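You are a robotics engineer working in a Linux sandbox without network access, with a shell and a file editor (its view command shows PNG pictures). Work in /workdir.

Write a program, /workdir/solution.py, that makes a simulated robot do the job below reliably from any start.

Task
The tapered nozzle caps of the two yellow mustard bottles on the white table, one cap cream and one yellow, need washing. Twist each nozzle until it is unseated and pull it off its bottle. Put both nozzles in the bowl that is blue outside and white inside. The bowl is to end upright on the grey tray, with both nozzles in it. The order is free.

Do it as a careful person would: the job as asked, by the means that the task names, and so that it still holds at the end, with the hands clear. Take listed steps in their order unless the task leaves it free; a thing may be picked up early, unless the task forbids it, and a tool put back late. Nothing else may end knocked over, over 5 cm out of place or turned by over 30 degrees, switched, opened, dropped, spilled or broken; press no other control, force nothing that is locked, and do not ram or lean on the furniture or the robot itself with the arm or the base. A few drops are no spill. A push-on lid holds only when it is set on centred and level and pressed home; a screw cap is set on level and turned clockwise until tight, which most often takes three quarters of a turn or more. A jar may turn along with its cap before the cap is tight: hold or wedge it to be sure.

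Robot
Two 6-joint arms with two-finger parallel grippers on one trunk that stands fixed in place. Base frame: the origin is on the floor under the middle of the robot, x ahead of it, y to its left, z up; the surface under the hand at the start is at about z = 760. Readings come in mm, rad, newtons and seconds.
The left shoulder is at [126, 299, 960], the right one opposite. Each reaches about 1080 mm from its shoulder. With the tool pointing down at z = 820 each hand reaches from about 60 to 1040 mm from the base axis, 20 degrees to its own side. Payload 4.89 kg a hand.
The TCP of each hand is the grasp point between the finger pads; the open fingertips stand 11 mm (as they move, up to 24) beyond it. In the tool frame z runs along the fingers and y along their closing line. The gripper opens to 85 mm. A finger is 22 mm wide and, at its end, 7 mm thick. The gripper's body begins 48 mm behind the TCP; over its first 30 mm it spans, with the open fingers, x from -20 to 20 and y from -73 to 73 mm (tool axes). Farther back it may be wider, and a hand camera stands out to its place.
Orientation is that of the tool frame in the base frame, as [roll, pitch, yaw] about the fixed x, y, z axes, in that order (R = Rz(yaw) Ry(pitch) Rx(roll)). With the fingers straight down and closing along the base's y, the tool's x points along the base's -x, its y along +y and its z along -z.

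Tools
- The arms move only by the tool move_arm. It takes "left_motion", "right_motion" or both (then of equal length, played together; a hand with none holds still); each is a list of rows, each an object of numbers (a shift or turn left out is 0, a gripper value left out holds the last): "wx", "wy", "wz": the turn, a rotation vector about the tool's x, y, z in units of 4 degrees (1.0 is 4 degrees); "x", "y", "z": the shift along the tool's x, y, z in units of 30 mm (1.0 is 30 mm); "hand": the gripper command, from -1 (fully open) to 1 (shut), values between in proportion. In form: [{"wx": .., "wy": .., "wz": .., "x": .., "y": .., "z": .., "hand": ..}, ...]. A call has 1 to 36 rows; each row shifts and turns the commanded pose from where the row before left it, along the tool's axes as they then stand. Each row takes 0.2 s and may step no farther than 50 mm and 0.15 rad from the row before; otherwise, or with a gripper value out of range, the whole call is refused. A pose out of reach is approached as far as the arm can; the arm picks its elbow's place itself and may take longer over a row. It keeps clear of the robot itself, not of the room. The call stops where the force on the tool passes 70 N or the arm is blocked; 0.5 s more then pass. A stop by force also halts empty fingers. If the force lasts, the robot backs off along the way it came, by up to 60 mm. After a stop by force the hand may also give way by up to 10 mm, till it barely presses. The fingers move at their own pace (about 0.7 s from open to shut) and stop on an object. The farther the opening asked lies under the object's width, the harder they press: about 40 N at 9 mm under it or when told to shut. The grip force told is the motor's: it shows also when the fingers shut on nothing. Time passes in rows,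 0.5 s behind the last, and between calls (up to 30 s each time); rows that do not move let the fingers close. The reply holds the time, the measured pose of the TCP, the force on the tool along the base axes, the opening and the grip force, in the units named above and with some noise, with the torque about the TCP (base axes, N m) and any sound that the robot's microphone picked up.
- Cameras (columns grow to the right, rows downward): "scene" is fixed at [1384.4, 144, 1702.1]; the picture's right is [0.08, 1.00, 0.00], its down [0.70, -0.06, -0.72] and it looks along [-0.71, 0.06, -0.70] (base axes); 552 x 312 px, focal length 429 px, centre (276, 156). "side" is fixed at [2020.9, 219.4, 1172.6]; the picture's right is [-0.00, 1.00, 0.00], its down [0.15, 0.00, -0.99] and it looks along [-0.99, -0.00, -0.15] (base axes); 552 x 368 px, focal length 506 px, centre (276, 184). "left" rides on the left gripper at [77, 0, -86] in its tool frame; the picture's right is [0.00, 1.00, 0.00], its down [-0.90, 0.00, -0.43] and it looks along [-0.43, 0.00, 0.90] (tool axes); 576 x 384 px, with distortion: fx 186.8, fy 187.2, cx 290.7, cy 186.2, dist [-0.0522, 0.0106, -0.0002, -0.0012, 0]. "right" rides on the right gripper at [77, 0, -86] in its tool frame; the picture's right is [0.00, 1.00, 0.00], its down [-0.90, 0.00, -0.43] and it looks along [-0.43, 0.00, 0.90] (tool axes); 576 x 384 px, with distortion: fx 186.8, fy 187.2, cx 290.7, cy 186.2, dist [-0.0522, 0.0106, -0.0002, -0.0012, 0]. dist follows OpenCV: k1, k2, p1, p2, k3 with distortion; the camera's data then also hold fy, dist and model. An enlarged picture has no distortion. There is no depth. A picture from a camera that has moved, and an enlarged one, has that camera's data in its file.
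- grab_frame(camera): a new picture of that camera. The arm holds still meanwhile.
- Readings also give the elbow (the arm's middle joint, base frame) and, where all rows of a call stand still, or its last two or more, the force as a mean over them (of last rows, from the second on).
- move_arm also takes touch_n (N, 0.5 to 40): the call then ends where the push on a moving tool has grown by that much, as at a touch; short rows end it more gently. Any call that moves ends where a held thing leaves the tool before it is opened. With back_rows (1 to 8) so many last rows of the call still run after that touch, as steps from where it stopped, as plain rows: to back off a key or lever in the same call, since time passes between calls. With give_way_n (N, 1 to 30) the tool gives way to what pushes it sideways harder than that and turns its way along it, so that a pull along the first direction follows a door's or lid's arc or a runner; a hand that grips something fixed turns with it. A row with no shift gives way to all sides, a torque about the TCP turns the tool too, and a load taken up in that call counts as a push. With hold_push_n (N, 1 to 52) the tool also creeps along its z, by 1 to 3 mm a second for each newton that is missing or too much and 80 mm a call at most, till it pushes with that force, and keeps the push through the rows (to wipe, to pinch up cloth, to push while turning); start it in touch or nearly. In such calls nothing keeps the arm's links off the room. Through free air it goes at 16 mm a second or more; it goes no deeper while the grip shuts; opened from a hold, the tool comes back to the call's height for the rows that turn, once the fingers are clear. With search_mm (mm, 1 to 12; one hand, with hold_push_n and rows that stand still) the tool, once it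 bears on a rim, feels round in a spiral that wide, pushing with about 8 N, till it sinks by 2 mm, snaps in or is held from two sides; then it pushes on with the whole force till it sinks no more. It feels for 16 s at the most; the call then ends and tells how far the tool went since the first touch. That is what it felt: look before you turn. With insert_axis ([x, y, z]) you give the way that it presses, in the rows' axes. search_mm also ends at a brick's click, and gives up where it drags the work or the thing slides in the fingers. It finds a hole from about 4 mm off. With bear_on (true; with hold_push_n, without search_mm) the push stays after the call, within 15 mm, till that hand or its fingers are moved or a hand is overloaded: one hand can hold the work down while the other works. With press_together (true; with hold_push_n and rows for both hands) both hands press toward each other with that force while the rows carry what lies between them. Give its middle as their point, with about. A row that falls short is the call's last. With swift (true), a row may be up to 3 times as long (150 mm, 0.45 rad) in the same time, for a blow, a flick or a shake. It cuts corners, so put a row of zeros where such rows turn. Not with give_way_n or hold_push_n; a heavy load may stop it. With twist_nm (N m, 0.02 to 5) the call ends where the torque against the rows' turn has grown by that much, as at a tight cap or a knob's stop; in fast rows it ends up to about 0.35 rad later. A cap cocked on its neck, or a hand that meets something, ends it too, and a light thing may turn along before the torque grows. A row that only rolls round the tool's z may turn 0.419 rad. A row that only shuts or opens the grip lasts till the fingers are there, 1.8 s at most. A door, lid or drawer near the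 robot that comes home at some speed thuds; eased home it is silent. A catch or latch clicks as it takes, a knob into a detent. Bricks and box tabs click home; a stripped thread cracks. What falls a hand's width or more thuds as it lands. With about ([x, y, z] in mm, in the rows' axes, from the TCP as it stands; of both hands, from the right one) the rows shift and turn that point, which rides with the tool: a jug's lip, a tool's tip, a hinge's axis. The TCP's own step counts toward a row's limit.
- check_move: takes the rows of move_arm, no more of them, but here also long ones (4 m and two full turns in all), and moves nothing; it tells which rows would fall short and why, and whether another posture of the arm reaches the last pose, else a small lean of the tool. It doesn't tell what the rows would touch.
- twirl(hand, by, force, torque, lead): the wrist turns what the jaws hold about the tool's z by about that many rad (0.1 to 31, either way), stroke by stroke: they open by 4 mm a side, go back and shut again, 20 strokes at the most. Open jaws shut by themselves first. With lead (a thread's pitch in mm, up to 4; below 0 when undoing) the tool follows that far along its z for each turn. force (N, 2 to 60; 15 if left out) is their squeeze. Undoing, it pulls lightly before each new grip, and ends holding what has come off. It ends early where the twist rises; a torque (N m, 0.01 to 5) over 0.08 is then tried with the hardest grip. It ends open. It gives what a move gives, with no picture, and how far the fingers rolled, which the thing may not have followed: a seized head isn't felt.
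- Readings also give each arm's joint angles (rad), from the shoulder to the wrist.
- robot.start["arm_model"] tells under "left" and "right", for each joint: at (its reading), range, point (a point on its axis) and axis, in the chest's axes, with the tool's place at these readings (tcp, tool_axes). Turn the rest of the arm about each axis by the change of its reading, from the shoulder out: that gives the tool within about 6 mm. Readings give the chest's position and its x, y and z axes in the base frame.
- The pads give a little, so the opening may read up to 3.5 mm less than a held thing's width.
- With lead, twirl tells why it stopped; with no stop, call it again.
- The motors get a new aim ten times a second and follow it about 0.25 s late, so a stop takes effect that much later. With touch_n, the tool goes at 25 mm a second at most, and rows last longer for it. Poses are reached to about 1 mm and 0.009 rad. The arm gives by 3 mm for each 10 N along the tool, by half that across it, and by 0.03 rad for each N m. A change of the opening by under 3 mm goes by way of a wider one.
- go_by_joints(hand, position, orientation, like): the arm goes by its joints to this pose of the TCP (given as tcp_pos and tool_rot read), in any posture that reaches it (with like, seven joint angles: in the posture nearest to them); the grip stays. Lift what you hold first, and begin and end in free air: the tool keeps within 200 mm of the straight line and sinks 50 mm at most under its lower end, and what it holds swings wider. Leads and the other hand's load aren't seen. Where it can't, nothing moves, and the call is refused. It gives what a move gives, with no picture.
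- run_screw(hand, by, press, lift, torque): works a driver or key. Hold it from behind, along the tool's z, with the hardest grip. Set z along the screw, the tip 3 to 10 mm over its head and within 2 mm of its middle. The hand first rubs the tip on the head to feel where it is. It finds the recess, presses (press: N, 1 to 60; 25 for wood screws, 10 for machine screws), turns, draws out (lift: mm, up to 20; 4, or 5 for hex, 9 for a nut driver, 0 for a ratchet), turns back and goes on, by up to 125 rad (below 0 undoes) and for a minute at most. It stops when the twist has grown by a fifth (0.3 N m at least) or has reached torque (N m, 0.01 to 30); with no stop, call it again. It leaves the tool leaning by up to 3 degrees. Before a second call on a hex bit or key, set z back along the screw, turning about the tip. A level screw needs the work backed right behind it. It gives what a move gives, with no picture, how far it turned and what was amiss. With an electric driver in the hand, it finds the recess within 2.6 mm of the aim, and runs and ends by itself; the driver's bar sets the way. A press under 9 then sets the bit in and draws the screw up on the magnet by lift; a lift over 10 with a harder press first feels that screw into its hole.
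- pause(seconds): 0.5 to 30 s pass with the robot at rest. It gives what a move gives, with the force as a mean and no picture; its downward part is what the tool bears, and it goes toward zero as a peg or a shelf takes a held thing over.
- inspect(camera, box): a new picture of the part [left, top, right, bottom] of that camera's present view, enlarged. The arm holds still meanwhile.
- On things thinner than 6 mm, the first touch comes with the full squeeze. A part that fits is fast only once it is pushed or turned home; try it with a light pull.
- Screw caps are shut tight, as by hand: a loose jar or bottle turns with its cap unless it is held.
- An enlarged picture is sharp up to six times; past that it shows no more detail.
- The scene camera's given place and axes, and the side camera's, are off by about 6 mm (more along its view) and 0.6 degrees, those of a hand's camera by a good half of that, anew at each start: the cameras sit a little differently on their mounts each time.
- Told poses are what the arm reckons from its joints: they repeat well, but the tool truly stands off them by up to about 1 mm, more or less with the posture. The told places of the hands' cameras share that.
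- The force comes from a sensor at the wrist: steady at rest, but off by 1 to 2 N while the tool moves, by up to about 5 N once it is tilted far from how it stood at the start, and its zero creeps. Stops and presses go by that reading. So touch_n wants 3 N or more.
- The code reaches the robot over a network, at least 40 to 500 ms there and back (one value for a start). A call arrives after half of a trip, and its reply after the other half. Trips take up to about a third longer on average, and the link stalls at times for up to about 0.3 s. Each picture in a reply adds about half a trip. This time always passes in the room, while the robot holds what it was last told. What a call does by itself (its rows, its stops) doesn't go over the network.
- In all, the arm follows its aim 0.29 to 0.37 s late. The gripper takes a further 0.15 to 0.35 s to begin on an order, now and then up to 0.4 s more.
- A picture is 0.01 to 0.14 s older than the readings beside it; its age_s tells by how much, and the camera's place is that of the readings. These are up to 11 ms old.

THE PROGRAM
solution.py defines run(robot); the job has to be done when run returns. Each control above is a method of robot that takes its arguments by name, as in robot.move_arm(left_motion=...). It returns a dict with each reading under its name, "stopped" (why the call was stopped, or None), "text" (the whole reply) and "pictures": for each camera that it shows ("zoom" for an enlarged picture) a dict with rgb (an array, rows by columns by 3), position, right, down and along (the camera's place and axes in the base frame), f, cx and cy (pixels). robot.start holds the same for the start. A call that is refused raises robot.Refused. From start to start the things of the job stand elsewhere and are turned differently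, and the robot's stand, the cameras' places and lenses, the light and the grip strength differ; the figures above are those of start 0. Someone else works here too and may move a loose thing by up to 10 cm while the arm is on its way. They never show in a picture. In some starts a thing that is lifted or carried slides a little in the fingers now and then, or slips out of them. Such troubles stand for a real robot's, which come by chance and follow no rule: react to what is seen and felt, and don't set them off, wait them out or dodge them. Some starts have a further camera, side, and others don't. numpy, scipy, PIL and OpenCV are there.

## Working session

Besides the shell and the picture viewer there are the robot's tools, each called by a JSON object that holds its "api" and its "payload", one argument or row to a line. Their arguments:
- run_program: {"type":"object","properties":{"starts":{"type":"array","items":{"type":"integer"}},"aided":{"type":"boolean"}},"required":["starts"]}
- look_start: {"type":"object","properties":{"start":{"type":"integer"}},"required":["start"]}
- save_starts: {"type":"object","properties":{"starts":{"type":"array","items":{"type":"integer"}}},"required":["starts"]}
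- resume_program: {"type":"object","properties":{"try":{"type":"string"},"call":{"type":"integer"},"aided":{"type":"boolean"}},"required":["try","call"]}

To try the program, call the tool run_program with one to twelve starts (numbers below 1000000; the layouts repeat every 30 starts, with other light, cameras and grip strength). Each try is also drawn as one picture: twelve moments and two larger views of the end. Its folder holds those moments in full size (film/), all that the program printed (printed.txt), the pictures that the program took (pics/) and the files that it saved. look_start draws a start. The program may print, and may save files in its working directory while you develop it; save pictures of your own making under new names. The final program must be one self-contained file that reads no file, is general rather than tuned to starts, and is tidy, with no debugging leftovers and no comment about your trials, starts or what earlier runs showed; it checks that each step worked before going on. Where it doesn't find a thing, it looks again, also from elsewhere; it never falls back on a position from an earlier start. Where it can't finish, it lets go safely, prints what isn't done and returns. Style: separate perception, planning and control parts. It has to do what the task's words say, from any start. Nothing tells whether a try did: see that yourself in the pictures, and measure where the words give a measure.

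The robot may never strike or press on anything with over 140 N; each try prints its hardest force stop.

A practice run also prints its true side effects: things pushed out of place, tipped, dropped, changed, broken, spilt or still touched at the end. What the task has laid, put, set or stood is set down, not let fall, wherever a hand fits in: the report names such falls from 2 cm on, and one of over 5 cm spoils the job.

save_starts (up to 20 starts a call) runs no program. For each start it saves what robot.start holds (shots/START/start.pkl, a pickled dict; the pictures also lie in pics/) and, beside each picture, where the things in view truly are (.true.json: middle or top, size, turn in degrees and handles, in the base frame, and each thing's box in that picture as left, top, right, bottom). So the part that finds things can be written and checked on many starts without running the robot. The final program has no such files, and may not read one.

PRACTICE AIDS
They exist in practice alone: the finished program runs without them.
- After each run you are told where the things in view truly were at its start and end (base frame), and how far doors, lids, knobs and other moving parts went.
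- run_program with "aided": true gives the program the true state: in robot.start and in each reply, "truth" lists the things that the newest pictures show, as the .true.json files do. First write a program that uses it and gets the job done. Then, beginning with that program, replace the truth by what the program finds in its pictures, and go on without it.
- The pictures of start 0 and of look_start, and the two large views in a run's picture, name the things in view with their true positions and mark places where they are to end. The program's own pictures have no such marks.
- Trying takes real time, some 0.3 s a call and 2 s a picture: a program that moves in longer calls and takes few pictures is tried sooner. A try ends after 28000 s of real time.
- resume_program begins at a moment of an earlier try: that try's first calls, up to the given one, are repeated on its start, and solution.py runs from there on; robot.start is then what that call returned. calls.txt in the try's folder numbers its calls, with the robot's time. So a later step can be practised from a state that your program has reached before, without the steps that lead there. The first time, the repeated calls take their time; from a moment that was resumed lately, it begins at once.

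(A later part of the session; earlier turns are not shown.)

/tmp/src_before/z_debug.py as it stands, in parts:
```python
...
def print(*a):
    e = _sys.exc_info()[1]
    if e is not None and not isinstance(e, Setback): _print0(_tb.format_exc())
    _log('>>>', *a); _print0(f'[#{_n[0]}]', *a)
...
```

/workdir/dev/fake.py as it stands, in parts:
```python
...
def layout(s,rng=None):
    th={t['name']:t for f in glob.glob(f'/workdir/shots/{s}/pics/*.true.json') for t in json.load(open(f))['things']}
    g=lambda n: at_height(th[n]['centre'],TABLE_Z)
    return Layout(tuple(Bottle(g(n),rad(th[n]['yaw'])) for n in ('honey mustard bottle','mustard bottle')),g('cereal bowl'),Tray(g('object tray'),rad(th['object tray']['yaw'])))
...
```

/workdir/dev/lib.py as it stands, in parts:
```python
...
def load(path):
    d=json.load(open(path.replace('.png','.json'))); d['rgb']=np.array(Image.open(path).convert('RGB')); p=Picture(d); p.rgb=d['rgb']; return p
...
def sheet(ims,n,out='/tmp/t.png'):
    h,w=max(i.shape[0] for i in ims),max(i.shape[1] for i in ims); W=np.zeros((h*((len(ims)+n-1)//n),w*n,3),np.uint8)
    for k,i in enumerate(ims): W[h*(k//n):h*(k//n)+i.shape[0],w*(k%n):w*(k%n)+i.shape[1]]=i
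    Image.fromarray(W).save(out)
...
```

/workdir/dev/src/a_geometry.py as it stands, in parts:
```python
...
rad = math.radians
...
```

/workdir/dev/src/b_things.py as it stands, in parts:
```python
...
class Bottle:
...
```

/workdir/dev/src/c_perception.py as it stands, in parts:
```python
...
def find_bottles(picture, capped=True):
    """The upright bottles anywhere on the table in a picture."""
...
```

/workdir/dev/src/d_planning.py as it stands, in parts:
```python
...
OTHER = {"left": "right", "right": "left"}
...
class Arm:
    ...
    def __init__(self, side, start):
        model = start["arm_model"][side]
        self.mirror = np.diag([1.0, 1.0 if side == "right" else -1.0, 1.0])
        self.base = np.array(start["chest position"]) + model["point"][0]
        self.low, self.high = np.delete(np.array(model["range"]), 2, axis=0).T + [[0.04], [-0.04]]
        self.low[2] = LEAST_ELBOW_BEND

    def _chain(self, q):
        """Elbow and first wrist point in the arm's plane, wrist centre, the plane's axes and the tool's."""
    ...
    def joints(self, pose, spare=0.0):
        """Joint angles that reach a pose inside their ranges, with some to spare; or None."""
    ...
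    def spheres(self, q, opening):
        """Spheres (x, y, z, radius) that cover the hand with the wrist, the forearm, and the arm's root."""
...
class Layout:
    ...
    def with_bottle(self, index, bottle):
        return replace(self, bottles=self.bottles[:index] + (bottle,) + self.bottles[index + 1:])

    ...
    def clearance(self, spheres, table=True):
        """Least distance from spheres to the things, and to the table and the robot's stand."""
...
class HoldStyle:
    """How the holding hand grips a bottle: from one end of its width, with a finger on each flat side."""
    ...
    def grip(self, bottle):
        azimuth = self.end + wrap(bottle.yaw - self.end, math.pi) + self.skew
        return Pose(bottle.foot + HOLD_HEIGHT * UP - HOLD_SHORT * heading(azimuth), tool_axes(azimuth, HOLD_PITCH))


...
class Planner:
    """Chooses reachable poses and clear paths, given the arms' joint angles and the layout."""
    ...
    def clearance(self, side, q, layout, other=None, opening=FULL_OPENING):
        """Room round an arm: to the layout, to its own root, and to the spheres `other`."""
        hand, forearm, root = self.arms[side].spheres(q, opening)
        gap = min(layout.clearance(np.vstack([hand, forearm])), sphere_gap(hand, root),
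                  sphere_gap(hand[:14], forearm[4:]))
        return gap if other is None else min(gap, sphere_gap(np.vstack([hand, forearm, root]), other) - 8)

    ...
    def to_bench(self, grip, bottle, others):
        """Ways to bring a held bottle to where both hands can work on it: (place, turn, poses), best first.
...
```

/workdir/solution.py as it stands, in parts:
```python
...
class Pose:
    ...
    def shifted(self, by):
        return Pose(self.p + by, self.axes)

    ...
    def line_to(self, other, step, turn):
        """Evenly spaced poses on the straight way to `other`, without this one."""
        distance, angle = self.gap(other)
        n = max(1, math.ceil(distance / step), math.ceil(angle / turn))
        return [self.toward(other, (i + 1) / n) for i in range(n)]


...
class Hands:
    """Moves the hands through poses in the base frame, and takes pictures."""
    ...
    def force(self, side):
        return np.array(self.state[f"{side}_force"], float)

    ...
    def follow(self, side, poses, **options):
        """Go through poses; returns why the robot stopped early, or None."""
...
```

View /tmp/t.png

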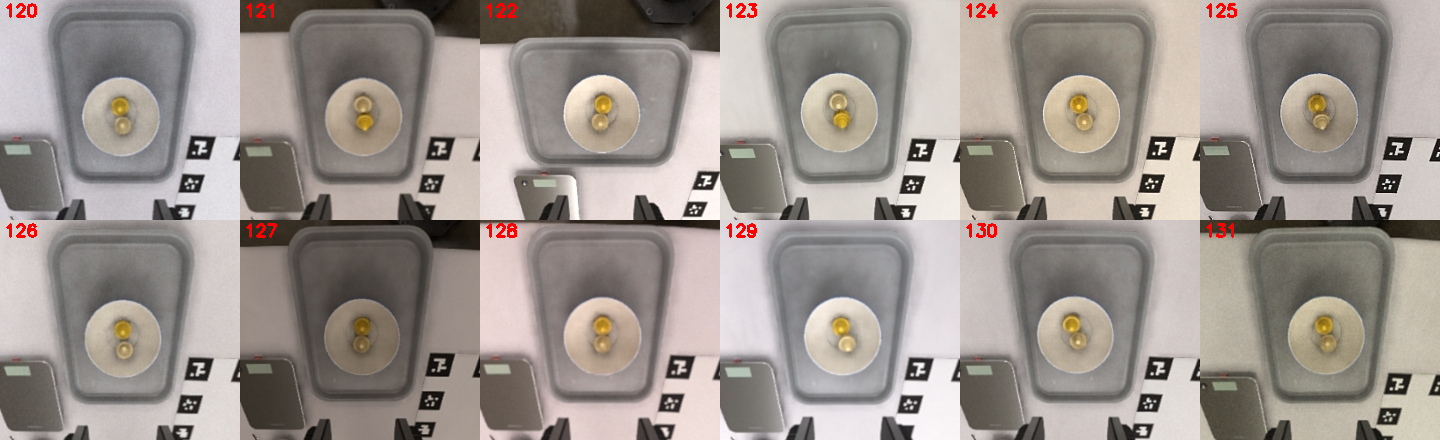

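View /workdir/runs/015_start131/film.png

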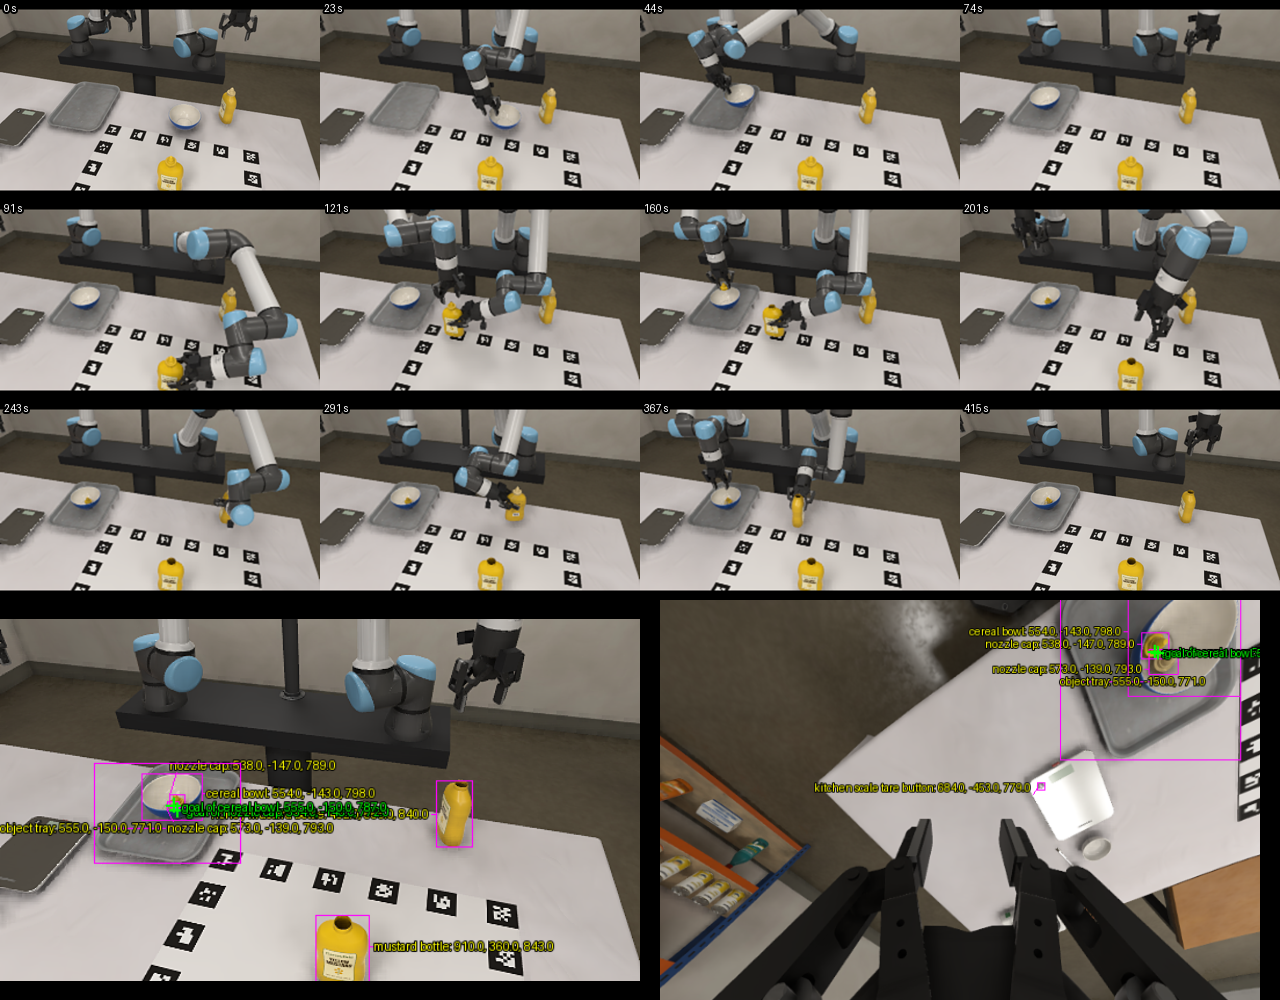

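{"api": "run_program", "payload": {
  "starts": [132,133,134,135,136,137,138,139,140,141,142,143]
}}

```text
start 132: the program ran to its end; ended at 324 s after 201 calls; force stops 0; side effects: none; picture: runs/016_start132/film.png
truly, at the start (base frame, mm): honey mustard bottle middle [520.0, 671.0, 840.0], turned -100.0 degrees; nozzle cap middle [520.0, 671.0, 929.0], turned -100.0 degrees; bowl top [517.0, 411.0, 768.0], turned -161.0 degrees; mustard bottle middle [962.0, 406.0, 843.0], turned 90.0 degrees; nozzle cap middle [962.0, 406.0, 932.0], turned 90.0 degrees; cereal bowl middle [517.0, 411.0, 794.0], turned -161.0 degrees; object tray middle [650.0, -100.0, 771.0], turned 0.0 degrees
truly, at the end (base frame, mm): honey mustard bottle middle [520.0, 672.0, 840.0], turned -98.0 degrees; nozzle cap middle [659.0, -95.0, 792.0], turned -20.0 degrees; bowl top [642.0, -99.0, 772.0], turned -157.0 degrees; mustard bottle middle [965.0, 411.0, 843.0], turned 93.0 degrees; nozzle cap middle [626.0, -104.0, 792.0], turned -173.0 degrees; cereal bowl middle [642.0, -99.0, 798.0], turned -157.0 degrees; object tray middle [650.0, -100.0, 771.0], turned 0.0 degrees
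truly, parts that move: kitchen scale tare button slides from 0 (shut) to 2 (open) mm: -0 at the start, -0 to -0 on the way, -0 at the end; scale power button slides from 0 (shut) to 2 (open) mm: -0 at the start, -0 to -0 on the way, -0 at the end
Setback in move_bowl: the bowl is no longer where it was seen
Done: both caps lie in the bowl, and the bowl stands on the tray.

start 133: the program ran to its end; ended at 301 s after 177 calls; force stops 0; side effects: none; picture: runs/016_start133/film.png
truly, at the start (base frame, mm): honey mustard bottle middle [472.0, 463.0, 840.0], turned -144.0 degrees; nozzle cap middle [472.0, 463.0, 929.0], turned -144.0 degrees; bowl top [513.0, 201.0, 768.0], turned -160.0 degrees; mustard bottle middle [912.0, 336.0, 843.0], turned 90.0 degrees; nozzle cap middle [912.0, 336.0, 932.0], turned 90.0 degrees; cereal bowl middle [513.0, 201.0, 794.0], turned -160.0 degrees; object tray middle [600.0, -169.0, 771.0], turned 0.0 degrees
truly, at the end (base frame, mm): honey mustard bottle middle [471.0, 459.0, 840.0], turned -144.0 degrees; nozzle cap middle [616.0, -160.0, 793.0], turned -65.0 degrees; bowl top [598.0, -165.0, 772.0], turned -160.0 degrees; mustard bottle middle [910.0, 337.0, 843.0], turned 91.0 degrees; nozzle cap middle [583.0, -170.0, 791.0], turned 179.0 degrees; cereal bowl middle [598.0, -165.0, 798.0], turned -160.0 degrees; object tray middle [600.0, -169.0, 771.0], turned 0.0 degrees; kitchen scale tare button middle [684.0, -474.0, 779.0], slid to -0.0 (shut 0.0, open 2.0)
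truly, parts that move: kitchen scale tare button slides from 0 (shut) to 2 (open) mm: -0 at the start, -0 to -0 on the way, -0 at the end; scale power button slides from 0 (shut) to 2 (open) mm: -0 at the start, -0 to -0 on the way, -0 at the end
Done: both caps lie in the bowl, and the bowl stands on the tray.

start 134: the program ran to its end; ended at 666 s after 442 calls; force stops 0; side effects: mustard honey tipped; mustard honey was pushed out of place; picture: runs/016_start134/film.png
truly, at the start (base frame, mm): honey mustard bottle middle [580.0, 541.0, 840.0], turned -51.0 degrees; nozzle cap middle [580.0, 541.0, 929.0], turned -51.0 degrees; bowl top [637.0, 364.0, 768.0], turned -62.0 degrees; mustard bottle middle [962.0, 395.0, 843.0], turned 90.0 degrees; nozzle cap middle [962.0, 395.0, 932.0], turned 90.0 degrees; cereal bowl middle [637.0, 364.0, 794.0], turned -62.0 degrees; object tray middle [650.0, -110.0, 771.0], turned 0.0 degrees
truly, at the end (base frame, mm): honey mustard bottle middle [494.0, 481.0, 787.0], turned -55.0 degrees; nozzle cap middle [421.0, 430.0, 788.0], turned -55.0 degrees; bowl top [646.0, -103.0, 772.0], turned -90.0 degrees; mustard bottle middle [957.0, 391.0, 843.0], turned 87.0 degrees; nozzle cap middle [632.0, -104.0, 789.0], turned 89.0 degrees; cereal bowl middle [646.0, -103.0, 798.0], turned -90.0 degrees; object tray middle [650.0, -110.0, 771.0], turned 0.0 degrees; kitchen scale tare button middle [734.0, -415.0, 779.0], slid to -0.0 (shut 0.0, open 2.0)
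truly, parts that move: kitchen scale tare button slides from 0 (shut) to 2 (open) mm: -0 at the start, -0 to -0 on the way, -0 at the end; scale power button slides from 0 (shut) to 2 (open) mm: -0 at the start, -0 to -0 on the way, -0 at the end
Setback in move_bowl: the bowl is no longer where it was seen
Setback in uncap: the bottle slid in the fingers
Setback in uncap: a bottle was not found standing
Setback in uncap: a bottle was not found standing
Setback in uncap: a bottle was not found standing
Setback in uncap: a bottle was not found standing
Setback in uncap: a bottle was not found standing
Setback in uncap: a bottle was not found standing
Setback in uncap: a bottle was not found standing
Setback in uncap: a bottle was not found standing
Setback in uncap: a bottle was not found standing
Not done: a bottle still has its cap

start 135: the program ran to its end; ended at 269 s after 174 calls; force stops 0; side effects: none; picture: runs/016_start135/film.png
truly, at the start (base frame, mm): honey mustard bottle middle [457.0, 349.0, 840.0], turned -86.0 degrees; nozzle cap middle [457.0, 349.0, 929.0], turned -86.0 degrees; bowl top [450.0, 80.0, 768.0], turned 91.0 degrees; mustard bottle middle [862.0, 134.0, 843.0], turned 90.0 degrees; nozzle cap middle [862.0, 134.0, 932.0], turned 90.0 degrees; cereal bowl middle [450.0, 80.0, 794.0], turned 91.0 degrees; object tray middle [550.0, -372.0, 771.0], turned 0.0 degrees
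truly, at the end (base frame, mm): honey mustard bottle middle [458.0, 348.0, 840.0], turned -84.0 degrees; nozzle cap middle [566.0, -368.0, 795.0], turned -38.0 degrees; bowl top [545.0, -366.0, 772.0], turned 87.0 degrees; mustard bottle middle [856.0, 136.0, 843.0], turned 91.0 degrees; nozzle cap middle [529.0, -363.0, 789.0], turned 166.0 degrees; cereal bowl middle [545.0, -366.0, 798.0], turned 87.0 degrees; object tray middle [550.0, -372.0, 771.0], turned 0.0 degrees; kitchen scale tare button middle [634.0, -677.0, 779.0], slid to -0.0 (shut 0.0, open 2.0); kitchen scale middle [720.0, -622.0, 769.0], turned -90.0 degrees
truly, parts that move: kitchen scale tare button slides from 0 (shut) to 2 (open) mm: -0 at the start, -0 to -0 on the way, -0 at the end; scale power button slides from 0 (shut) to 2 (open) mm: -0 at the start, -0 to -0 on the way, -0 at the end
Done: both caps lie in the bowl, and the bowl stands on the tray.

start 136: the program ran to its end; ended at 290 s after 169 calls; force stops 0; side effects: none; picture: runs/016_start136/film.png
truly, at the start (base frame, mm): honey mustard bottle middle [491.0, 360.0, 840.0], turned -143.0 degrees; nozzle cap middle [491.0, 360.0, 929.0], turned -143.0 degrees; bowl top [497.0, 139.0, 768.0], turned -63.0 degrees; mustard bottle middle [862.0, 296.0, 843.0], turned 90.0 degrees; nozzle cap middle [862.0, 296.0, 932.0], turned 90.0 degrees; cereal bowl middle [497.0, 139.0, 794.0], turned -63.0 degrees; object tray middle [550.0, -210.0, 771.0], turned 0.0 degrees
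truly, at the end (base frame, mm): honey mustard bottle middle [490.0, 354.0, 840.0], turned -144.0 degrees; nozzle cap middle [532.0, -219.0, 792.0], turned -70.0 degrees; bowl top [550.0, -215.0, 772.0], turned -59.0 degrees; mustard bottle middle [856.0, 294.0, 843.0], turned 92.0 degrees; nozzle cap middle [567.0, -215.0, 791.0], turned 177.0 degrees; cereal bowl middle [550.0, -215.0, 798.0], turned -59.0 degrees; object tray middle [550.0, -210.0, 771.0], turned 0.0 degrees; kitchen scale tare button middle [634.0, -515.0, 779.0], slid to -0.0 (shut 0.0, open 2.0); kitchen scale middle [720.0, -460.0, 769.0], turned -90.0 degrees
truly, parts that move: kitchen scale tare button slides from 0 (shut) to 2 (open) mm: -0 at the start, -0 to -0 on the way, -0 at the end; scale power button slides from 0 (shut) to 2 (open) mm: -0 at the start, -0 to -0 on the way, -0 at the end
Done: both caps lie in the bowl, and the bowl stands on the tray.

start 137: the program ran to its end; ended at 294 s after 178 calls; force stops 0; side effects: none; picture: runs/016_start137/film.png
truly, at the start (base frame, mm): honey mustard bottle middle [506.0, 651.0, 840.0], turned 147.0 degrees; nozzle cap middle [506.0, 651.0, 929.0], turned 147.0 degrees; bowl top [480.0, 77.0, 768.0], turned -81.0 degrees; mustard bottle middle [912.0, 302.0, 843.0], turned 90.0 degrees; nozzle cap middle [912.0, 302.0, 932.0], turned 90.0 degrees; cereal bowl middle [480.0, 77.0, 794.0], turned -81.0 degrees; object tray middle [600.0, -204.0, 771.0], turned 0.0 degrees
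truly, at the end (base frame, mm): honey mustard bottle middle [502.0, 652.0, 840.0], turned 150.0 degrees; nozzle cap middle [619.0, -210.0, 795.0], turned -132.0 degrees; bowl top [597.0, -213.0, 772.0], turned -81.0 degrees; mustard bottle middle [905.0, 298.0, 843.0], turned 91.0 degrees; nozzle cap middle [583.0, -218.0, 789.0], turned 177.0 degrees; cereal bowl middle [597.0, -213.0, 798.0], turned -81.0 degrees; object tray middle [600.0, -204.0, 771.0], turned 0.0 degrees; kitchen scale tare button middle [684.0, -509.0, 779.0], slid to -0.0 (shut 0.0, open 2.0)
truly, parts that move: kitchen scale tare button slides from 0 (shut) to 2 (open) mm: -0 at the start, -0 to -0 on the way, -0 at the end; scale power button slides from 0 (shut) to 2 (open) mm: -0 at the start, -0 to -0 on the way, -0 at the end
Done: both caps lie in the bowl, and the bowl stands on the tray.

start 138: the program ran to its end; ended at 329 s after 194 calls; force stops 0; side effects: none; picture: runs/016_start138/film.png
truly, at the start (base frame, mm): honey mustard bottle middle [484.0, 524.0, 840.0], turned -80.0 degrees; nozzle cap middle [484.0, 524.0, 929.0], turned -80.0 degrees; bowl top [467.0, 76.0, 768.0], turned -82.0 degrees; mustard bottle middle [862.0, 291.0, 843.0], turned 90.0 degrees; nozzle cap middle [862.0, 291.0, 932.0], turned 90.0 degrees; cereal bowl middle [467.0, 76.0, 794.0], turned -82.0 degrees; object tray middle [550.0, -215.0, 771.0], turned 0.0 degrees
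truly, at the end (base frame, mm): honey mustard bottle middle [484.0, 525.0, 840.0], turned -82.0 degrees; nozzle cap middle [569.0, -213.0, 793.0], turned -18.0 degrees; bowl top [550.0, -216.0, 772.0], turned -86.0 degrees; mustard bottle middle [856.0, 294.0, 843.0], turned 92.0 degrees; nozzle cap middle [535.0, -219.0, 789.0], turned 178.0 degrees; cereal bowl middle [550.0, -216.0, 798.0], turned -86.0 degrees; object tray middle [550.0, -215.0, 771.0], turned 0.0 degrees; kitchen scale tare button middle [634.0, -520.0, 779.0], slid to -0.0 (shut 0.0, open 2.0); kitchen scale middle [720.0, -465.0, 769.0], turned -90.0 degrees
truly, parts that move: kitchen scale tare button slides from 0 (shut) to 2 (open) mm: -0 at the start, -0 to -0 on the way, -0 at the end; scale power button slides from 0 (shut) to 2 (open) mm: -0 at the start, -0 to -0 on the way, -0 at the end
Setback in move_bowl: the bowl slid in the fingers
Done: both caps lie in the bowl, and the bowl stands on the tray.

start 139: the program ran to its end; ended at 1365 s after 855 calls; force stops 0; side effects: none; picture: runs/016_start139/film.png
truly, at the start (base frame, mm): honey mustard bottle middle [530.0, 712.0, 840.0], turned 33.0 degrees; nozzle cap middle [530.0, 712.0, 929.0], turned 33.0 degrees; bowl top [487.0, 215.0, 768.0], turned -63.0 degrees; mustard bottle middle [912.0, 340.0, 843.0], turned 90.0 degrees; nozzle cap middle [912.0, 340.0, 932.0], turned 90.0 degrees; cereal bowl middle [487.0, 215.0, 794.0], turned -63.0 degrees; object tray middle [600.0, -166.0, 771.0], turned 0.0 degrees
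truly, at the end (base frame, mm): honey mustard bottle middle [527.0, 706.0, 840.0], turned 32.0 degrees; nozzle cap middle [447.0, 180.0, 800.0], turned -20.0 degrees; bowl top [480.0, 209.0, 768.0], turned -61.0 degrees; mustard bottle middle [901.0, 330.0, 843.0], turned 90.0 degrees; nozzle cap middle [469.0, 198.0, 785.0], turned -160.0 degrees; cereal bowl middle [480.0, 209.0, 794.0], turned -61.0 degrees; object tray middle [600.0, -166.0, 771.0], turned 0.0 degrees; kitchen scale tare button middle [684.0, -471.0, 779.0], slid to -0.0 (shut 0.0, open 2.0)
truly, parts that move: kitchen scale tare button slides from 0 (shut) to 2 (open) mm: -0 at the start, -0 to -0 on the way, -0 at the end; scale power button slides from 0 (shut) to 2 (open) mm: -0 at the start, -0 to -0 on the way, -0 at the end
Setback in move_bowl: the bowl is not seen from near by
Setback in move_bowl: the bowl is not seen from near by
Setback in move_bowl: the bowl is not seen from near by
Setback in uncap: the bottle is no longer where it was seen
Setback in uncap: the bowl is not seen under the hand
Setback in fetch_cap: a dropped cap was not found
Setback in fetch_cap: a dropped cap was not found
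Setback in fetch_cap: a dropped cap was not found
Setback in uncap: the bottle slid in the fingers
Setback in move_bowl: the bowl is not seen from near by
Setback in move_bowl: the bowl is not seen from near by
Setback in move_bowl: the bowl is not seen from near by
Setback in fetch_cap: a dropped cap was not found
Setback in fetch_cap: a dropped cap was not found
Setback in fetch_cap: a dropped cap was not found
Setback in move_bowl: the bowl is not seen from near by
Setback in move_bowl: the bowl is not seen from near by
Setback in move_bowl: the bowl is not seen from near by
Setback in fetch_cap: a dropped cap was not found
Setback in fetch_cap: a dropped cap was not found
Setback in fetch_cap: a dropped cap was not found
Not done: the bowl is not on the tray; a cap that was taken off is not in the bowl

start 140: the program ran to its end; ended at 277 s after 178 calls; force stops 0; side effects: none; picture: runs/016_start140/film.png
truly, at the start (base frame, mm): honey mustard bottle middle [495.0, 569.0, 840.0], turned -106.0 degrees; nozzle cap middle [495.0, 569.0, 929.0], turned -106.0 degrees; bowl top [589.0, 206.0, 768.0], turned 74.0 degrees; mustard bottle middle [912.0, 229.0, 843.0], turned 90.0 degrees; nozzle cap middle [912.0, 229.0, 932.0], turned 90.0 degrees; cereal bowl middle [589.0, 206.0, 794.0], turned 74.0 degrees; object tray middle [600.0, -277.0, 771.0], turned 0.0 degrees
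truly, at the end (base frame, mm): honey mustard bottle middle [495.0, 570.0, 840.0], turned -105.0 degrees; nozzle cap middle [607.0, -275.0, 789.0], turned -40.0 degrees; bowl top [592.0, -275.0, 772.0], turned 77.0 degrees; mustard bottle middle [912.0, 229.0, 843.0], turned 92.0 degrees; nozzle cap middle [572.0, -276.0, 793.0], turned 168.0 degrees; cereal bowl middle [592.0, -275.0, 798.0], turned 77.0 degrees; object tray middle [600.0, -277.0, 771.0], turned 0.0 degrees; kitchen scale tare button middle [684.0, -582.0, 779.0], slid to -0.0 (shut 0.0, open 2.0)
truly, parts that move: scale power button slides from 0 (shut) to 2 (open) mm: -0 at the start, -0 to -0 on the way, -0 at the end; kitchen scale tare button slides from 0 (shut) to 2 (open) mm: -0 at the start, -0 to -0 on the way, -0 at the end
Done: both caps lie in the bowl, and the bowl stands on the tray.

start 141: the program ran to its end; ended at 320 s after 175 calls; force stops 0; side effects: none; picture: runs/016_start141/film.png
truly, at the start (base frame, mm): honey mustard bottle middle [483.0, 478.0, 840.0], turned 47.0 degrees; nozzle cap middle [483.0, 478.0, 929.0], turned 47.0 degrees; bowl top [451.0, 189.0, 768.0], turned 64.0 degrees; mustard bottle middle [815.0, 196.0, 843.0], turned 90.0 degrees; nozzle cap middle [815.0, 196.0, 932.0], turned 90.0 degrees; cereal bowl middle [451.0, 189.0, 794.0], turned 64.0 degrees; object tray middle [504.0, -310.0, 771.0], turned 0.0 degrees
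truly, at the end (base frame, mm): honey mustard bottle middle [481.0, 478.0, 840.0], turned 50.0 degrees; nozzle cap middle [517.0, -312.0, 792.0], turned 111.0 degrees; bowl top [500.0, -311.0, 772.0], turned 68.0 degrees; mustard bottle middle [816.0, 197.0, 843.0], turned 95.0 degrees; nozzle cap middle [482.0, -311.0, 792.0], turned 154.0 degrees; cereal bowl middle [500.0, -311.0, 798.0], turned 68.0 degrees; object tray middle [504.0, -310.0, 771.0], turned 0.0 degrees; kitchen scale tare button middle [588.0, -615.0, 779.0], slid to -0.0 (shut 0.0, open 2.0); kitchen scale middle [674.0, -560.0, 769.0], turned -90.0 degrees
truly, parts that move: scale power button slides from 0 (shut) to 2 (open) mm: -0 at the start, -0 to -0 on the way, -0 at the end; kitchen scale tare button slides from 0 (shut) to 2 (open) mm: -0 at the start, -0 to -0 on the way, -0 at the end
Done: both caps lie in the bowl, and the bowl stands on the tray.

start 142: the program ran to its end; ended at 256 s after 162 calls; force stops 0; side effects: none; picture: runs/016_start142/film.png
truly, at the start (base frame, mm): honey mustard bottle middle [587.0, 132.0, 840.0], turned -125.0 degrees; nozzle cap middle [587.0, 132.0, 929.0], turned -125.0 degrees; bowl top [609.0, -47.0, 768.0], turned -168.0 degrees; mustard bottle middle [962.0, 127.0, 843.0], turned 90.0 degrees; nozzle cap middle [962.0, 127.0, 932.0], turned 90.0 degrees; cereal bowl middle [609.0, -47.0, 794.0], turned -168.0 degrees; object tray middle [650.0, -379.0, 771.0], turned 0.0 degrees
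truly, at the end (base frame, mm): honey mustard bottle middle [587.0, 132.0, 840.0], turned -125.0 degrees; nozzle cap middle [632.0, -372.0, 791.0], turned -63.0 degrees; bowl top [648.0, -374.0, 772.0], turned -169.0 degrees; mustard bottle middle [953.0, 124.0, 843.0], turned 92.0 degrees; nozzle cap middle [666.0, -378.0, 793.0], turned 159.0 degrees; cereal bowl middle [648.0, -374.0, 798.0], turned -169.0 degrees; object tray middle [650.0, -379.0, 771.0], turned 0.0 degrees; kitchen scale tare button middle [734.0, -684.0, 779.0], slid to -0.0 (shut 0.0, open 2.0)
truly, parts that move: scale power button slides from 0 (shut) to 2 (open) mm: -0 at the start, -0 to -0 on the way, -0 at the end; kitchen scale tare button slides from 0 (shut) to 2 (open) mm: -0 at the start, -0 to -0 on the way, -0 at the end
Done: both caps lie in the bowl, and the bowl stands on the tray.

start 143: the program ran to its end; ended at 285 s after 184 calls; force stops 0; side effects: none; picture: runs/016_start143/film.png
truly, at the start (base frame, mm): honey mustard bottle middle [553.0, 543.0, 840.0], turned -48.0 degrees; nozzle cap middle [553.0, 543.0, 929.0], turned -48.0 degrees; bowl top [469.0, 251.0, 768.0], turned 120.0 degrees; mustard bottle middle [912.0, 392.0, 843.0], turned 90.0 degrees; nozzle cap middle [912.0, 392.0, 932.0], turned 90.0 degrees; cereal bowl middle [469.0, 251.0, 794.0], turned 120.0 degrees; object tray middle [600.0, -113.0, 771.0], turned 0.0 degrees
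truly, at the end (base frame, mm): honey mustard bottle middle [555.0, 544.0, 840.0], turned -47.0 degrees; nozzle cap middle [615.0, -104.0, 795.0], turned 22.0 degrees; bowl top [593.0, -110.0, 772.0], turned 118.0 degrees; mustard bottle middle [912.0, 394.0, 843.0], turned 92.0 degrees; nozzle cap middle [579.0, -111.0, 789.0], turned 179.0 degrees; cereal bowl middle [593.0, -110.0, 798.0], turned 118.0 degrees; object tray middle [600.0, -113.0, 771.0], turned 0.0 degrees; kitchen scale tare button middle [684.0, -418.0, 779.0], slid to -0.0 (shut 0.0, open 2.0)
truly, parts that move: kitchen scale tare button slides from 0 (shut) to 2 (open) mm: -0 at the start, -0 to -0 on the way, -0 at the end; scale power button slides from 0 (shut) to 2 (open) mm: -0 at the start, -0 to -0 on the way, -0 at the end
Done: both caps lie in the bowl, and the bowl stands on the tray.
```

```bash
cd /workdir; head -60 runs/016_start134/calls.txt | cut -c1-150; ls runs/016_start134/pics/*.png | xargs -n1 basename | head -24 | tr '\n' ' '
```

```text
1 1.0 s check_move
2 3.0 s move_arm
3 3.2 s grab_frame
4 4.0 s grab_frame
5 5.6 s check_move
6 9.8 s move_arm
7 10.0 s check_move
8 12.4 s move_arm
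9 12.6 s grab_frame
10 14.4 s move_arm
11 14.6 s check_move
12 16.6 s move_arm
13 16.8 s grab_frame
14 18.6 s move_arm
15 18.8 s grab_frame
16 21.0 s move_arm
17 21.2 s check_move
18 24.5 s move_arm
19 24.7 s check_move
20 28.7 s move_arm
21 28.9 s grab_frame
22 29.7 s grab_frame
23 31.1 s check_move
24 35.1 s move_arm
25 35.4 s check_move
26 37.6 s move_arm
27 37.8 s grab_frame
28 38.3 s check_move
29 40.1 s move_arm
30 40.3 s grab_frame
31 41.9 s move_arm
32 42.1 s grab_frame
33 44.9 s move_arm
34 46.7 s move_arm
35 47.0 s check_move
36 48.4 s move_arm
37 49.8 s move_arm
38 51.0 s move_arm
39 52.2 s move_arm
40 53.5 s move_arm
41 54.7 s move_arm
42 55.9 s move_arm
43 57.1 s move_arm
44 58.5 s move_arm
45 59.7 s move_arm
46 60.9 s move_arm
47 62.1 s move_arm
48 63.4 s move_arm
49 64.3 s move_arm
50 65.6 s move_arm
51 69.6 s move_arm
52 71.2 s move_arm
53 73.2 s move_arm
54 73.4 s check_move
55 80.0 s move_arm
56 80.2 s check_move
57 84.0 s move_arm
58 84.2 s grab_frame
59 85.0 s check_move
60 88.7 s move_arm
000_left.png 000_right.png 000_scene.png 000_side.png 003_right.png 004_scene.png 010_left.png 015_left.png 017_left.png 024_right.png 025_scene.png 031_left.png 034_left.png 037_left.png 069_right.png 074_scene.png 077_left.png 082_left.png 085_left.png 087_left.png 106_left.png 112_right.png 116_scene.png 119_left.png xargs: basename: terminated by signal 13
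```

View /workdir/runs/016_start134/film.png

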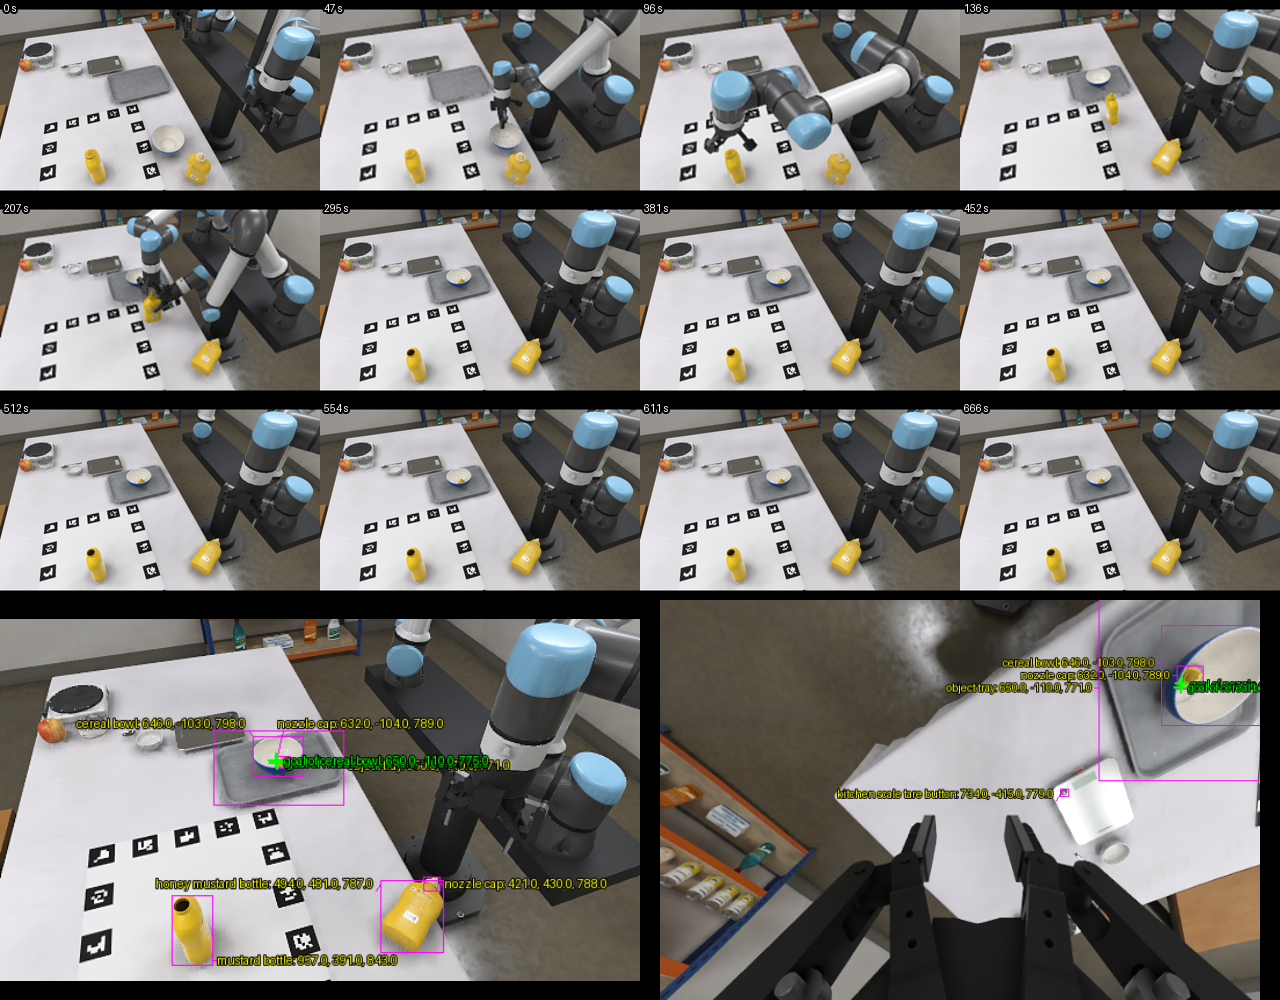

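```bash
cd /workdir; export OMP_NUM_THREADS=1 OPENBLAS_NUM_THREADS=1; cat dev/fake.py | head -60; sed -n 60,100p runs/016_start134/calls.txt | tr '\n' ';'; python3 - <<'E'
exec(open('/workdir/dev/lib.py').read())
R='runs/016_start134/pics/'
for n in ('000_scene','000_left','000_right','004_scene','025_scene','074_scene','077_left','116_scene'):
    p=load(R+n+'.png'); print(n,[(b.foot[:2],round(math.degrees(b.yaw))) for b in find_bottles(p)])
ims=[load(R+n+'.png').rgb for n in ('074_scene','082_left','087_left','106_left','112_right','116_scene')]
sheet(ims,3)
for n in ('082_left','087_left','106_left'): p=load(R+n+'.png'); print(n,p.origin,p.axes[:,2]*10)
E
```

```text
"""Kinematic dry run: true poses stand in for perception; checks that plans exist."""
import sys, json, glob, pickle, time
sys.path.insert(0,'/workdir'); 
src=''.join(open(f).read() for f in sorted(glob.glob('/workdir/dev/src/[a-f]_*.py'))); exec(src)
np.set_printoptions(precision=0,suppress=True,linewidth=200)
def layout(s,rng=None):
    th={t['name']:t for f in glob.glob(f'/workdir/shots/{s}/pics/*.true.json') for t in json.load(open(f))['things']}
    g=lambda n: at_height(th[n]['centre'],TABLE_Z)
    return Layout(tuple(Bottle(g(n),rad(th[n]['yaw'])) for n in ('honey mustard bottle','mustard bottle')),g('cereal bowl'),Tray(g('object tray'),rad(th['object tray']['yaw'])))
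def dry(s,L):
    st=pickle.load(open(f'/workdir/shots/{s}/start.pkl','rb'))
    Q={h:np.delete(st[h+'_joint angles'],2) for h in OTHER}; W={h:85. for h in OTHER}
    P=Planner(st,Q.get,W.get); out=[]
    def go(h,pose,tag):
        r=next(P.routes(h,pose,L),None)
        if r is None: out.append(f'NOROUTE({tag})')
        q=P.arms[h].joints(pose)
        if q is not None: Q[h]=q
    def view(h,t,az,el,d,tag):
        for p in P.viewpoints(h,t,az,el,d):
            if next(P.routes(h,p,L),None): Q[h]=P.arms[h].joints(p); return
        out.append(f'NOVIEW({tag})')
    view('right',L.tray.middle,0.,rad(78),440.,'tray')
    pl=next(P.bowl_grips(L),None)
    if not pl: return 'NOBOWL'
    h,a,fl,relay=pl; out.append(f'bowl {h[0]} {math.degrees(a):.0f} {fl} {"RELAY" if relay else ""}')
    go(OTHER[h],P.rest(OTHER[h]),'park'); view(h,L.bowl+50*UP,a+fl*math.pi/2,rad(68),330.,'bowl')
    g=P.rim_grip(L.bowl,a,fl); W[h]=55; go(h,g.backed(85),'rim')
    place,turn,poses=next(P.bowl_carries(h,g,L.bowl,P.relay_places(L) if relay else P.tray_places(h,L.tray),L)); Q[h]=P.arms[h].joints(poses[-1].backed(40))
    L=replace(L,bowl=L.tray.middle+7*UP); W[h]=85
    go('left',P.rest('left'),'parkl') if h=='left' else None
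    view('right',L.tray.middle,0.,rad(78),440.,'tray2')
    for i in sorted((0,1),key=lambda i:flat_distance(L.bottles[i].foot,L.bowl)):
        go('right',P.rest('right'),'parkr'); b=L.bottles[i]; O=L.with_bottle(i,None)
        for sty in P.holds(L,i):
            grip=sty.grip(b); ready,poised=next(P.clear_approaches(grip,O)); w=next(P.to_bench(grip,b,O),None)
            if w: break
        else: out.append(f'NOHOLD{i} {b.foot}'); continue
        view('left',b.foot+90*UP,sty.end+sty.skew,rad(62),300.,'bottle'); go('left',ready,'ready')
        place,turn,poses=w; there=carried(grip,b.foot,place,turn); Q['left']=P.arms['left'].joints(there); W['left']=54
        b2=Bottle(place,b.yaw+turn); L=L.with_bottle(i,b2); W['right']=62
        go('right',P.twist_pose(place,WOUND_UP-math.pi,CAP_HOVER),'twist')
        Q['right']=P.arms['right'].joints(P.twist_pose(place,-.55,34)); W['right']=37; L=L.with_bottle(i,replace(b2,capped=False))
        go('right',Pose(at_height(L.bowl,L.bowl[2]+BOWL_HEIGHT+CAP_GRIP+28),tool_axes(P.arms['right'].facing(L.bowl))),'tobowl')
        r=next(P.to_home(there,b2,b,turn+sty.skew,O),None) if not poses or True else None
        r=next(P.to_home(there,replace(b2,yaw=b2.yaw+sty.skew),b,turn+sty.skew,O),None)
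        out.append(f'| {b.foot[:2]} az{math.degrees(wrap(sty.end)):.0f} sk{math.degrees(sty.skew):.0f} {"" if poised.p[2]<900 else "SLANT "}->{place[:2]} t{math.degrees(turn):.0f} '+(f'back {flat_distance(r[0],b.foot):.0f} {math.degrees(r[1]+turn+sty.skew):.0f}' if r else 'NOHOME'))
        L=L.with_bottle(i,replace(b,capped=False)); Q['left']=P.arms['left'].joints(ready); W['left']=W['right']=85
    go('left',P.rest('left'),'end')
    return ' '.join(out)
if __name__=='__main__':
    for s in range(30):
        t=time.time(); print(s,dry(s,layout(s)),f'{time.time()-t:.1f}s')
60 88.7 s move_arm;61 90.3 s move_arm;62 90.5 s grab_frame;63 91.8 s check_move;64 95.4 s move_arm;65 95.6 s grab_frame;66 96.2 s check_move;67 98.6 s move_arm;68 98.8 s check_move;69 99.0 s grab_frame;70 100.8 s move_arm;71 101.0 s grab_frame;72 105.7 s move_arm;73 105.9 s grab_frame;74 107.4 s pause;75 109.8 s move_arm;76 110.2 s check_move;77 111.6 s move_arm;78 113.6 s move_arm;79 115.7 s move_arm;80 117.7 s move_arm;81 120.4 s move_arm;82 124.2 s move_arm;83 125.6 s move_arm;84 125.8 s check_move;85 128.4 s move_arm;86 128.7 s check_move;87 130.7 s move_arm;88 130.9 s grab_frame;89 131.5 s check_move;90 135.9 s move_arm;91 136.1 s check_move;92 139.9 s move_arm;93 140.2 s grab_frame;94 140.8 s check_move;95 144.6 s move_arm;96 144.8 s grab_frame;97 146.1 s check_move;98 149.9 s move_arm;99 150.1 s grab_frame;100 150.9 s check_move;000_scene [(array([581.7, 551.6]), -52), (array([959.8, 403.5]), 91)]
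000_left [(array([581.6, 538.8]), 131)]
000_right [(array([582.2, 547.5]), 129)]
004_scene [(array([581.5, 551.4]), -52), (array([959.8, 403.5]), -89)]
025_scene [(array([582. , 551.7]), -52), (array([959.7, 403.7]), 90)]
074_scene [(array([581.7, 551.7]), -51), (array([959.8, 403.5]), -89)]
077_left [(array([961.5, 391.8]), 91)]
116_scene [(array([541.4, 524.8]), -56), (array([654., 195.]), -92)]
082_left [907.2 566.  968.7] [ 3.  -9.5 -0.8]
087_left [944.2 514.7 832.6] [ 1.  -9.9 -0.8]
106_left [ 634.   318.7 1117.8] [ 0.8 -7.3 -6.8]
```

View /tmp/t.png

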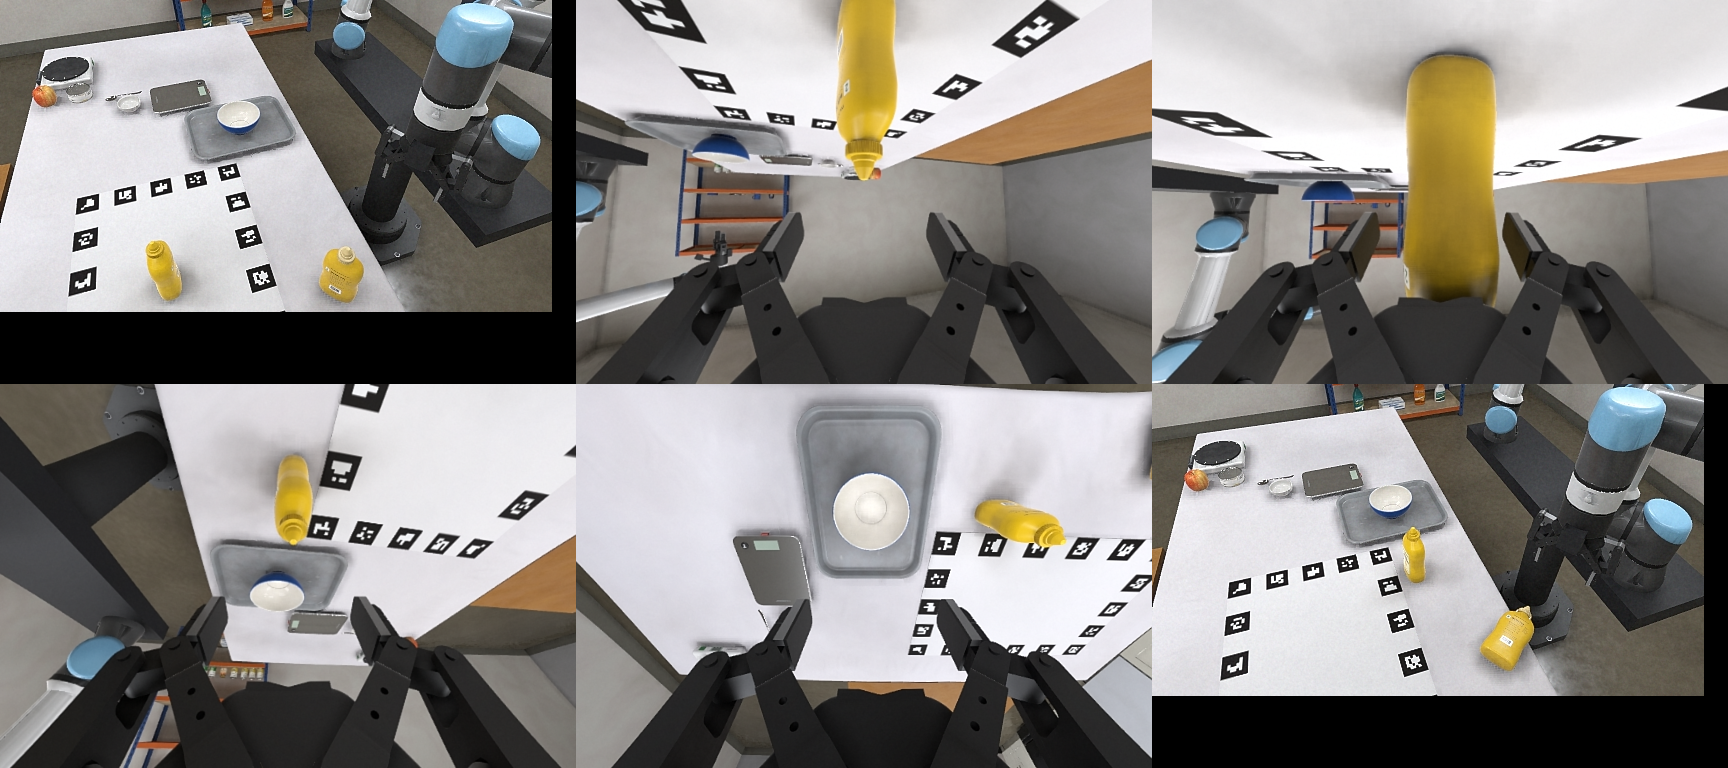

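```bash
cd /workdir/dev; export OMP_NUM_THREADS=1 OPENBLAS_NUM_THREADS=1; cat > e8.py <<'E'
from fake import *
st=pickle.load(open('/workdir/shots/14/start.pkl','rb')); L=layout(14)
print(st['chest position'], st['arm_model']['left']['point'][0], json.load(open('/workdir/runs/016_start134/pics/000_left.json'))['position'], st['pictures']['left']['position'])
L=replace(L,bowl=np.array([646,-103,765.]),bottles=(Bottle(np.array([581.7,551.6,761]),rad(-52)),Bottle(np.array([961.5,393,761]),rad(91))))
Q={h:np.delete(st[h+'_joint angles'],2) for h in OTHER}; W={h:85. for h in OTHER}
P=Planner(st,Q.get,W.get); b=L.bottles[1]; O=L.with_bottle(1,None); T=O.with_bottle(0,Bottle(np.array([580,541,761.]),rad(-51)))
sty=HoldStyle(rad(-89),rad(5)); grip=sty.grip(b)
for k,(place,turn,poses) in enumerate(islice(P.to_bench(grip,b,O),2)):
    print(place,math.degrees(turn),len(poses))
    for i,p in enumerate(poses):
        if i%2 and i<len(poses)-1: continue
        q=P.arms['left'].joints(p); S=np.vstack(P.arms['left'].spheres(q,54)[:2]); c=[replace(T,bowl=None,tray=None).clearance(s[None],False) for s in S]; j=int(np.argmin(c))
        if k==0: print(i,p.p,round(P.clearance('left',q,O,opening=54)),'true',round(c[j]),j,S[j],P.arms['left']._chain(q)[1],np.round(q*100))
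E
python3 e8.py
```

```text
[0.0, 0.0, 960.0] [60.0, 420.0, 0.0] [334.7, 546.7, 1170.8] [ 345.  546. 1253.]
[650. 180. 761.] 0.0 19
0 [960. 403. 868.] 56 true 75 29 [ 578.  617. 1059.   50.] [ 805.  704. 1030.] [ -36.  129.   40.  127.   58. -206.]
2 [926. 379. 868.] 56 true 99 28 [ 596.  617. 1086.   50.] [ 771.  682. 1028.] [ -35.  112.   75.  147.   57. -204.]
4 [891. 356. 868.] 56 true 100 27 [ 611.  615. 1086.   50.] [ 737.  659. 1026.] [ -34.  101.   98.  161.   57. -202.]
6 [857. 332. 868.] 56 true 89 26 [ 622.  610. 1073.   50.] [ 703.  637. 1025.] [ -33.   92.  117.  172.   56. -199.]
8 [822. 308. 868.] 56 true 69 25 [ 631.  603. 1050.   50.] [ 669.  616. 1022.] [ -31.   84.  133.  183.   56. -197.]
10 [787. 285. 868.] 37 true 40 22 [ 641.  575. 1020.   48.] [ 636.  594. 1020.] [ -29.   77.  148.  193.   55. -194.]
12 [753. 261. 868.] 19 true 21 24 [ 602.  572. 1017.   50.] [ 602.  572. 1017.] [ -27.   71.  161.  203.   55. -190.]
14 [718. 237. 868.] 15 true 15 24 [ 569.  551. 1014.   50.] [ 569.  551. 1014.] [ -25.   65.  174.  214.   54. -186.]
16 [684. 214. 868.] 19 true 17 24 [ 536.  530. 1010.   50.] [ 536.  530. 1010.] [ -23.   60.  185.  224.   54. -181.]
18 [649. 190. 868.] 39 true 35 24 [ 504.  510. 1005.   50.] [ 504.  510. 1005.] [ -20.   55.  196.  235.   53. -176.]
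[650. 150. 761.] 0.0 21
```

```bash
cd /workdir; cat dev/src/[a-e]_*.py > solution.py; cat >> solution.py <<'E'

def run(robot):
    np.set_printoptions(precision=0, suppress=True, linewidth=200)
    h = Hands(robot)
    print('chest', robot.start['chest position'], robot.start['left_tcp_pos'], robot.start['left_tool_rot'], 'arm_model' in robot.start)
    start = h.aim['left']
    goal = start.shifted(np.array([650 - 961.5, 180 - 393, 0]))
    for k, pose in enumerate(start.line_to(goal, 21, 0.1)):
        if k < 8 and k != 7: continue
        h.follow('left', [pose])
        r = robot.grab_frame(camera='scene')
        if k in (10, 12, 14): robot.inspect(camera='scene', box=[250, 130, 450, 310])
        t = [x for x in r['truth'] if x['name'].startswith('honey')]
        print(k, h.pose('left').p, h.force('left'), np.round(h.joints('left') * 100), [(x['centre'], x.get('tilt')) for x in t])
E
```

```text
(no output)
```

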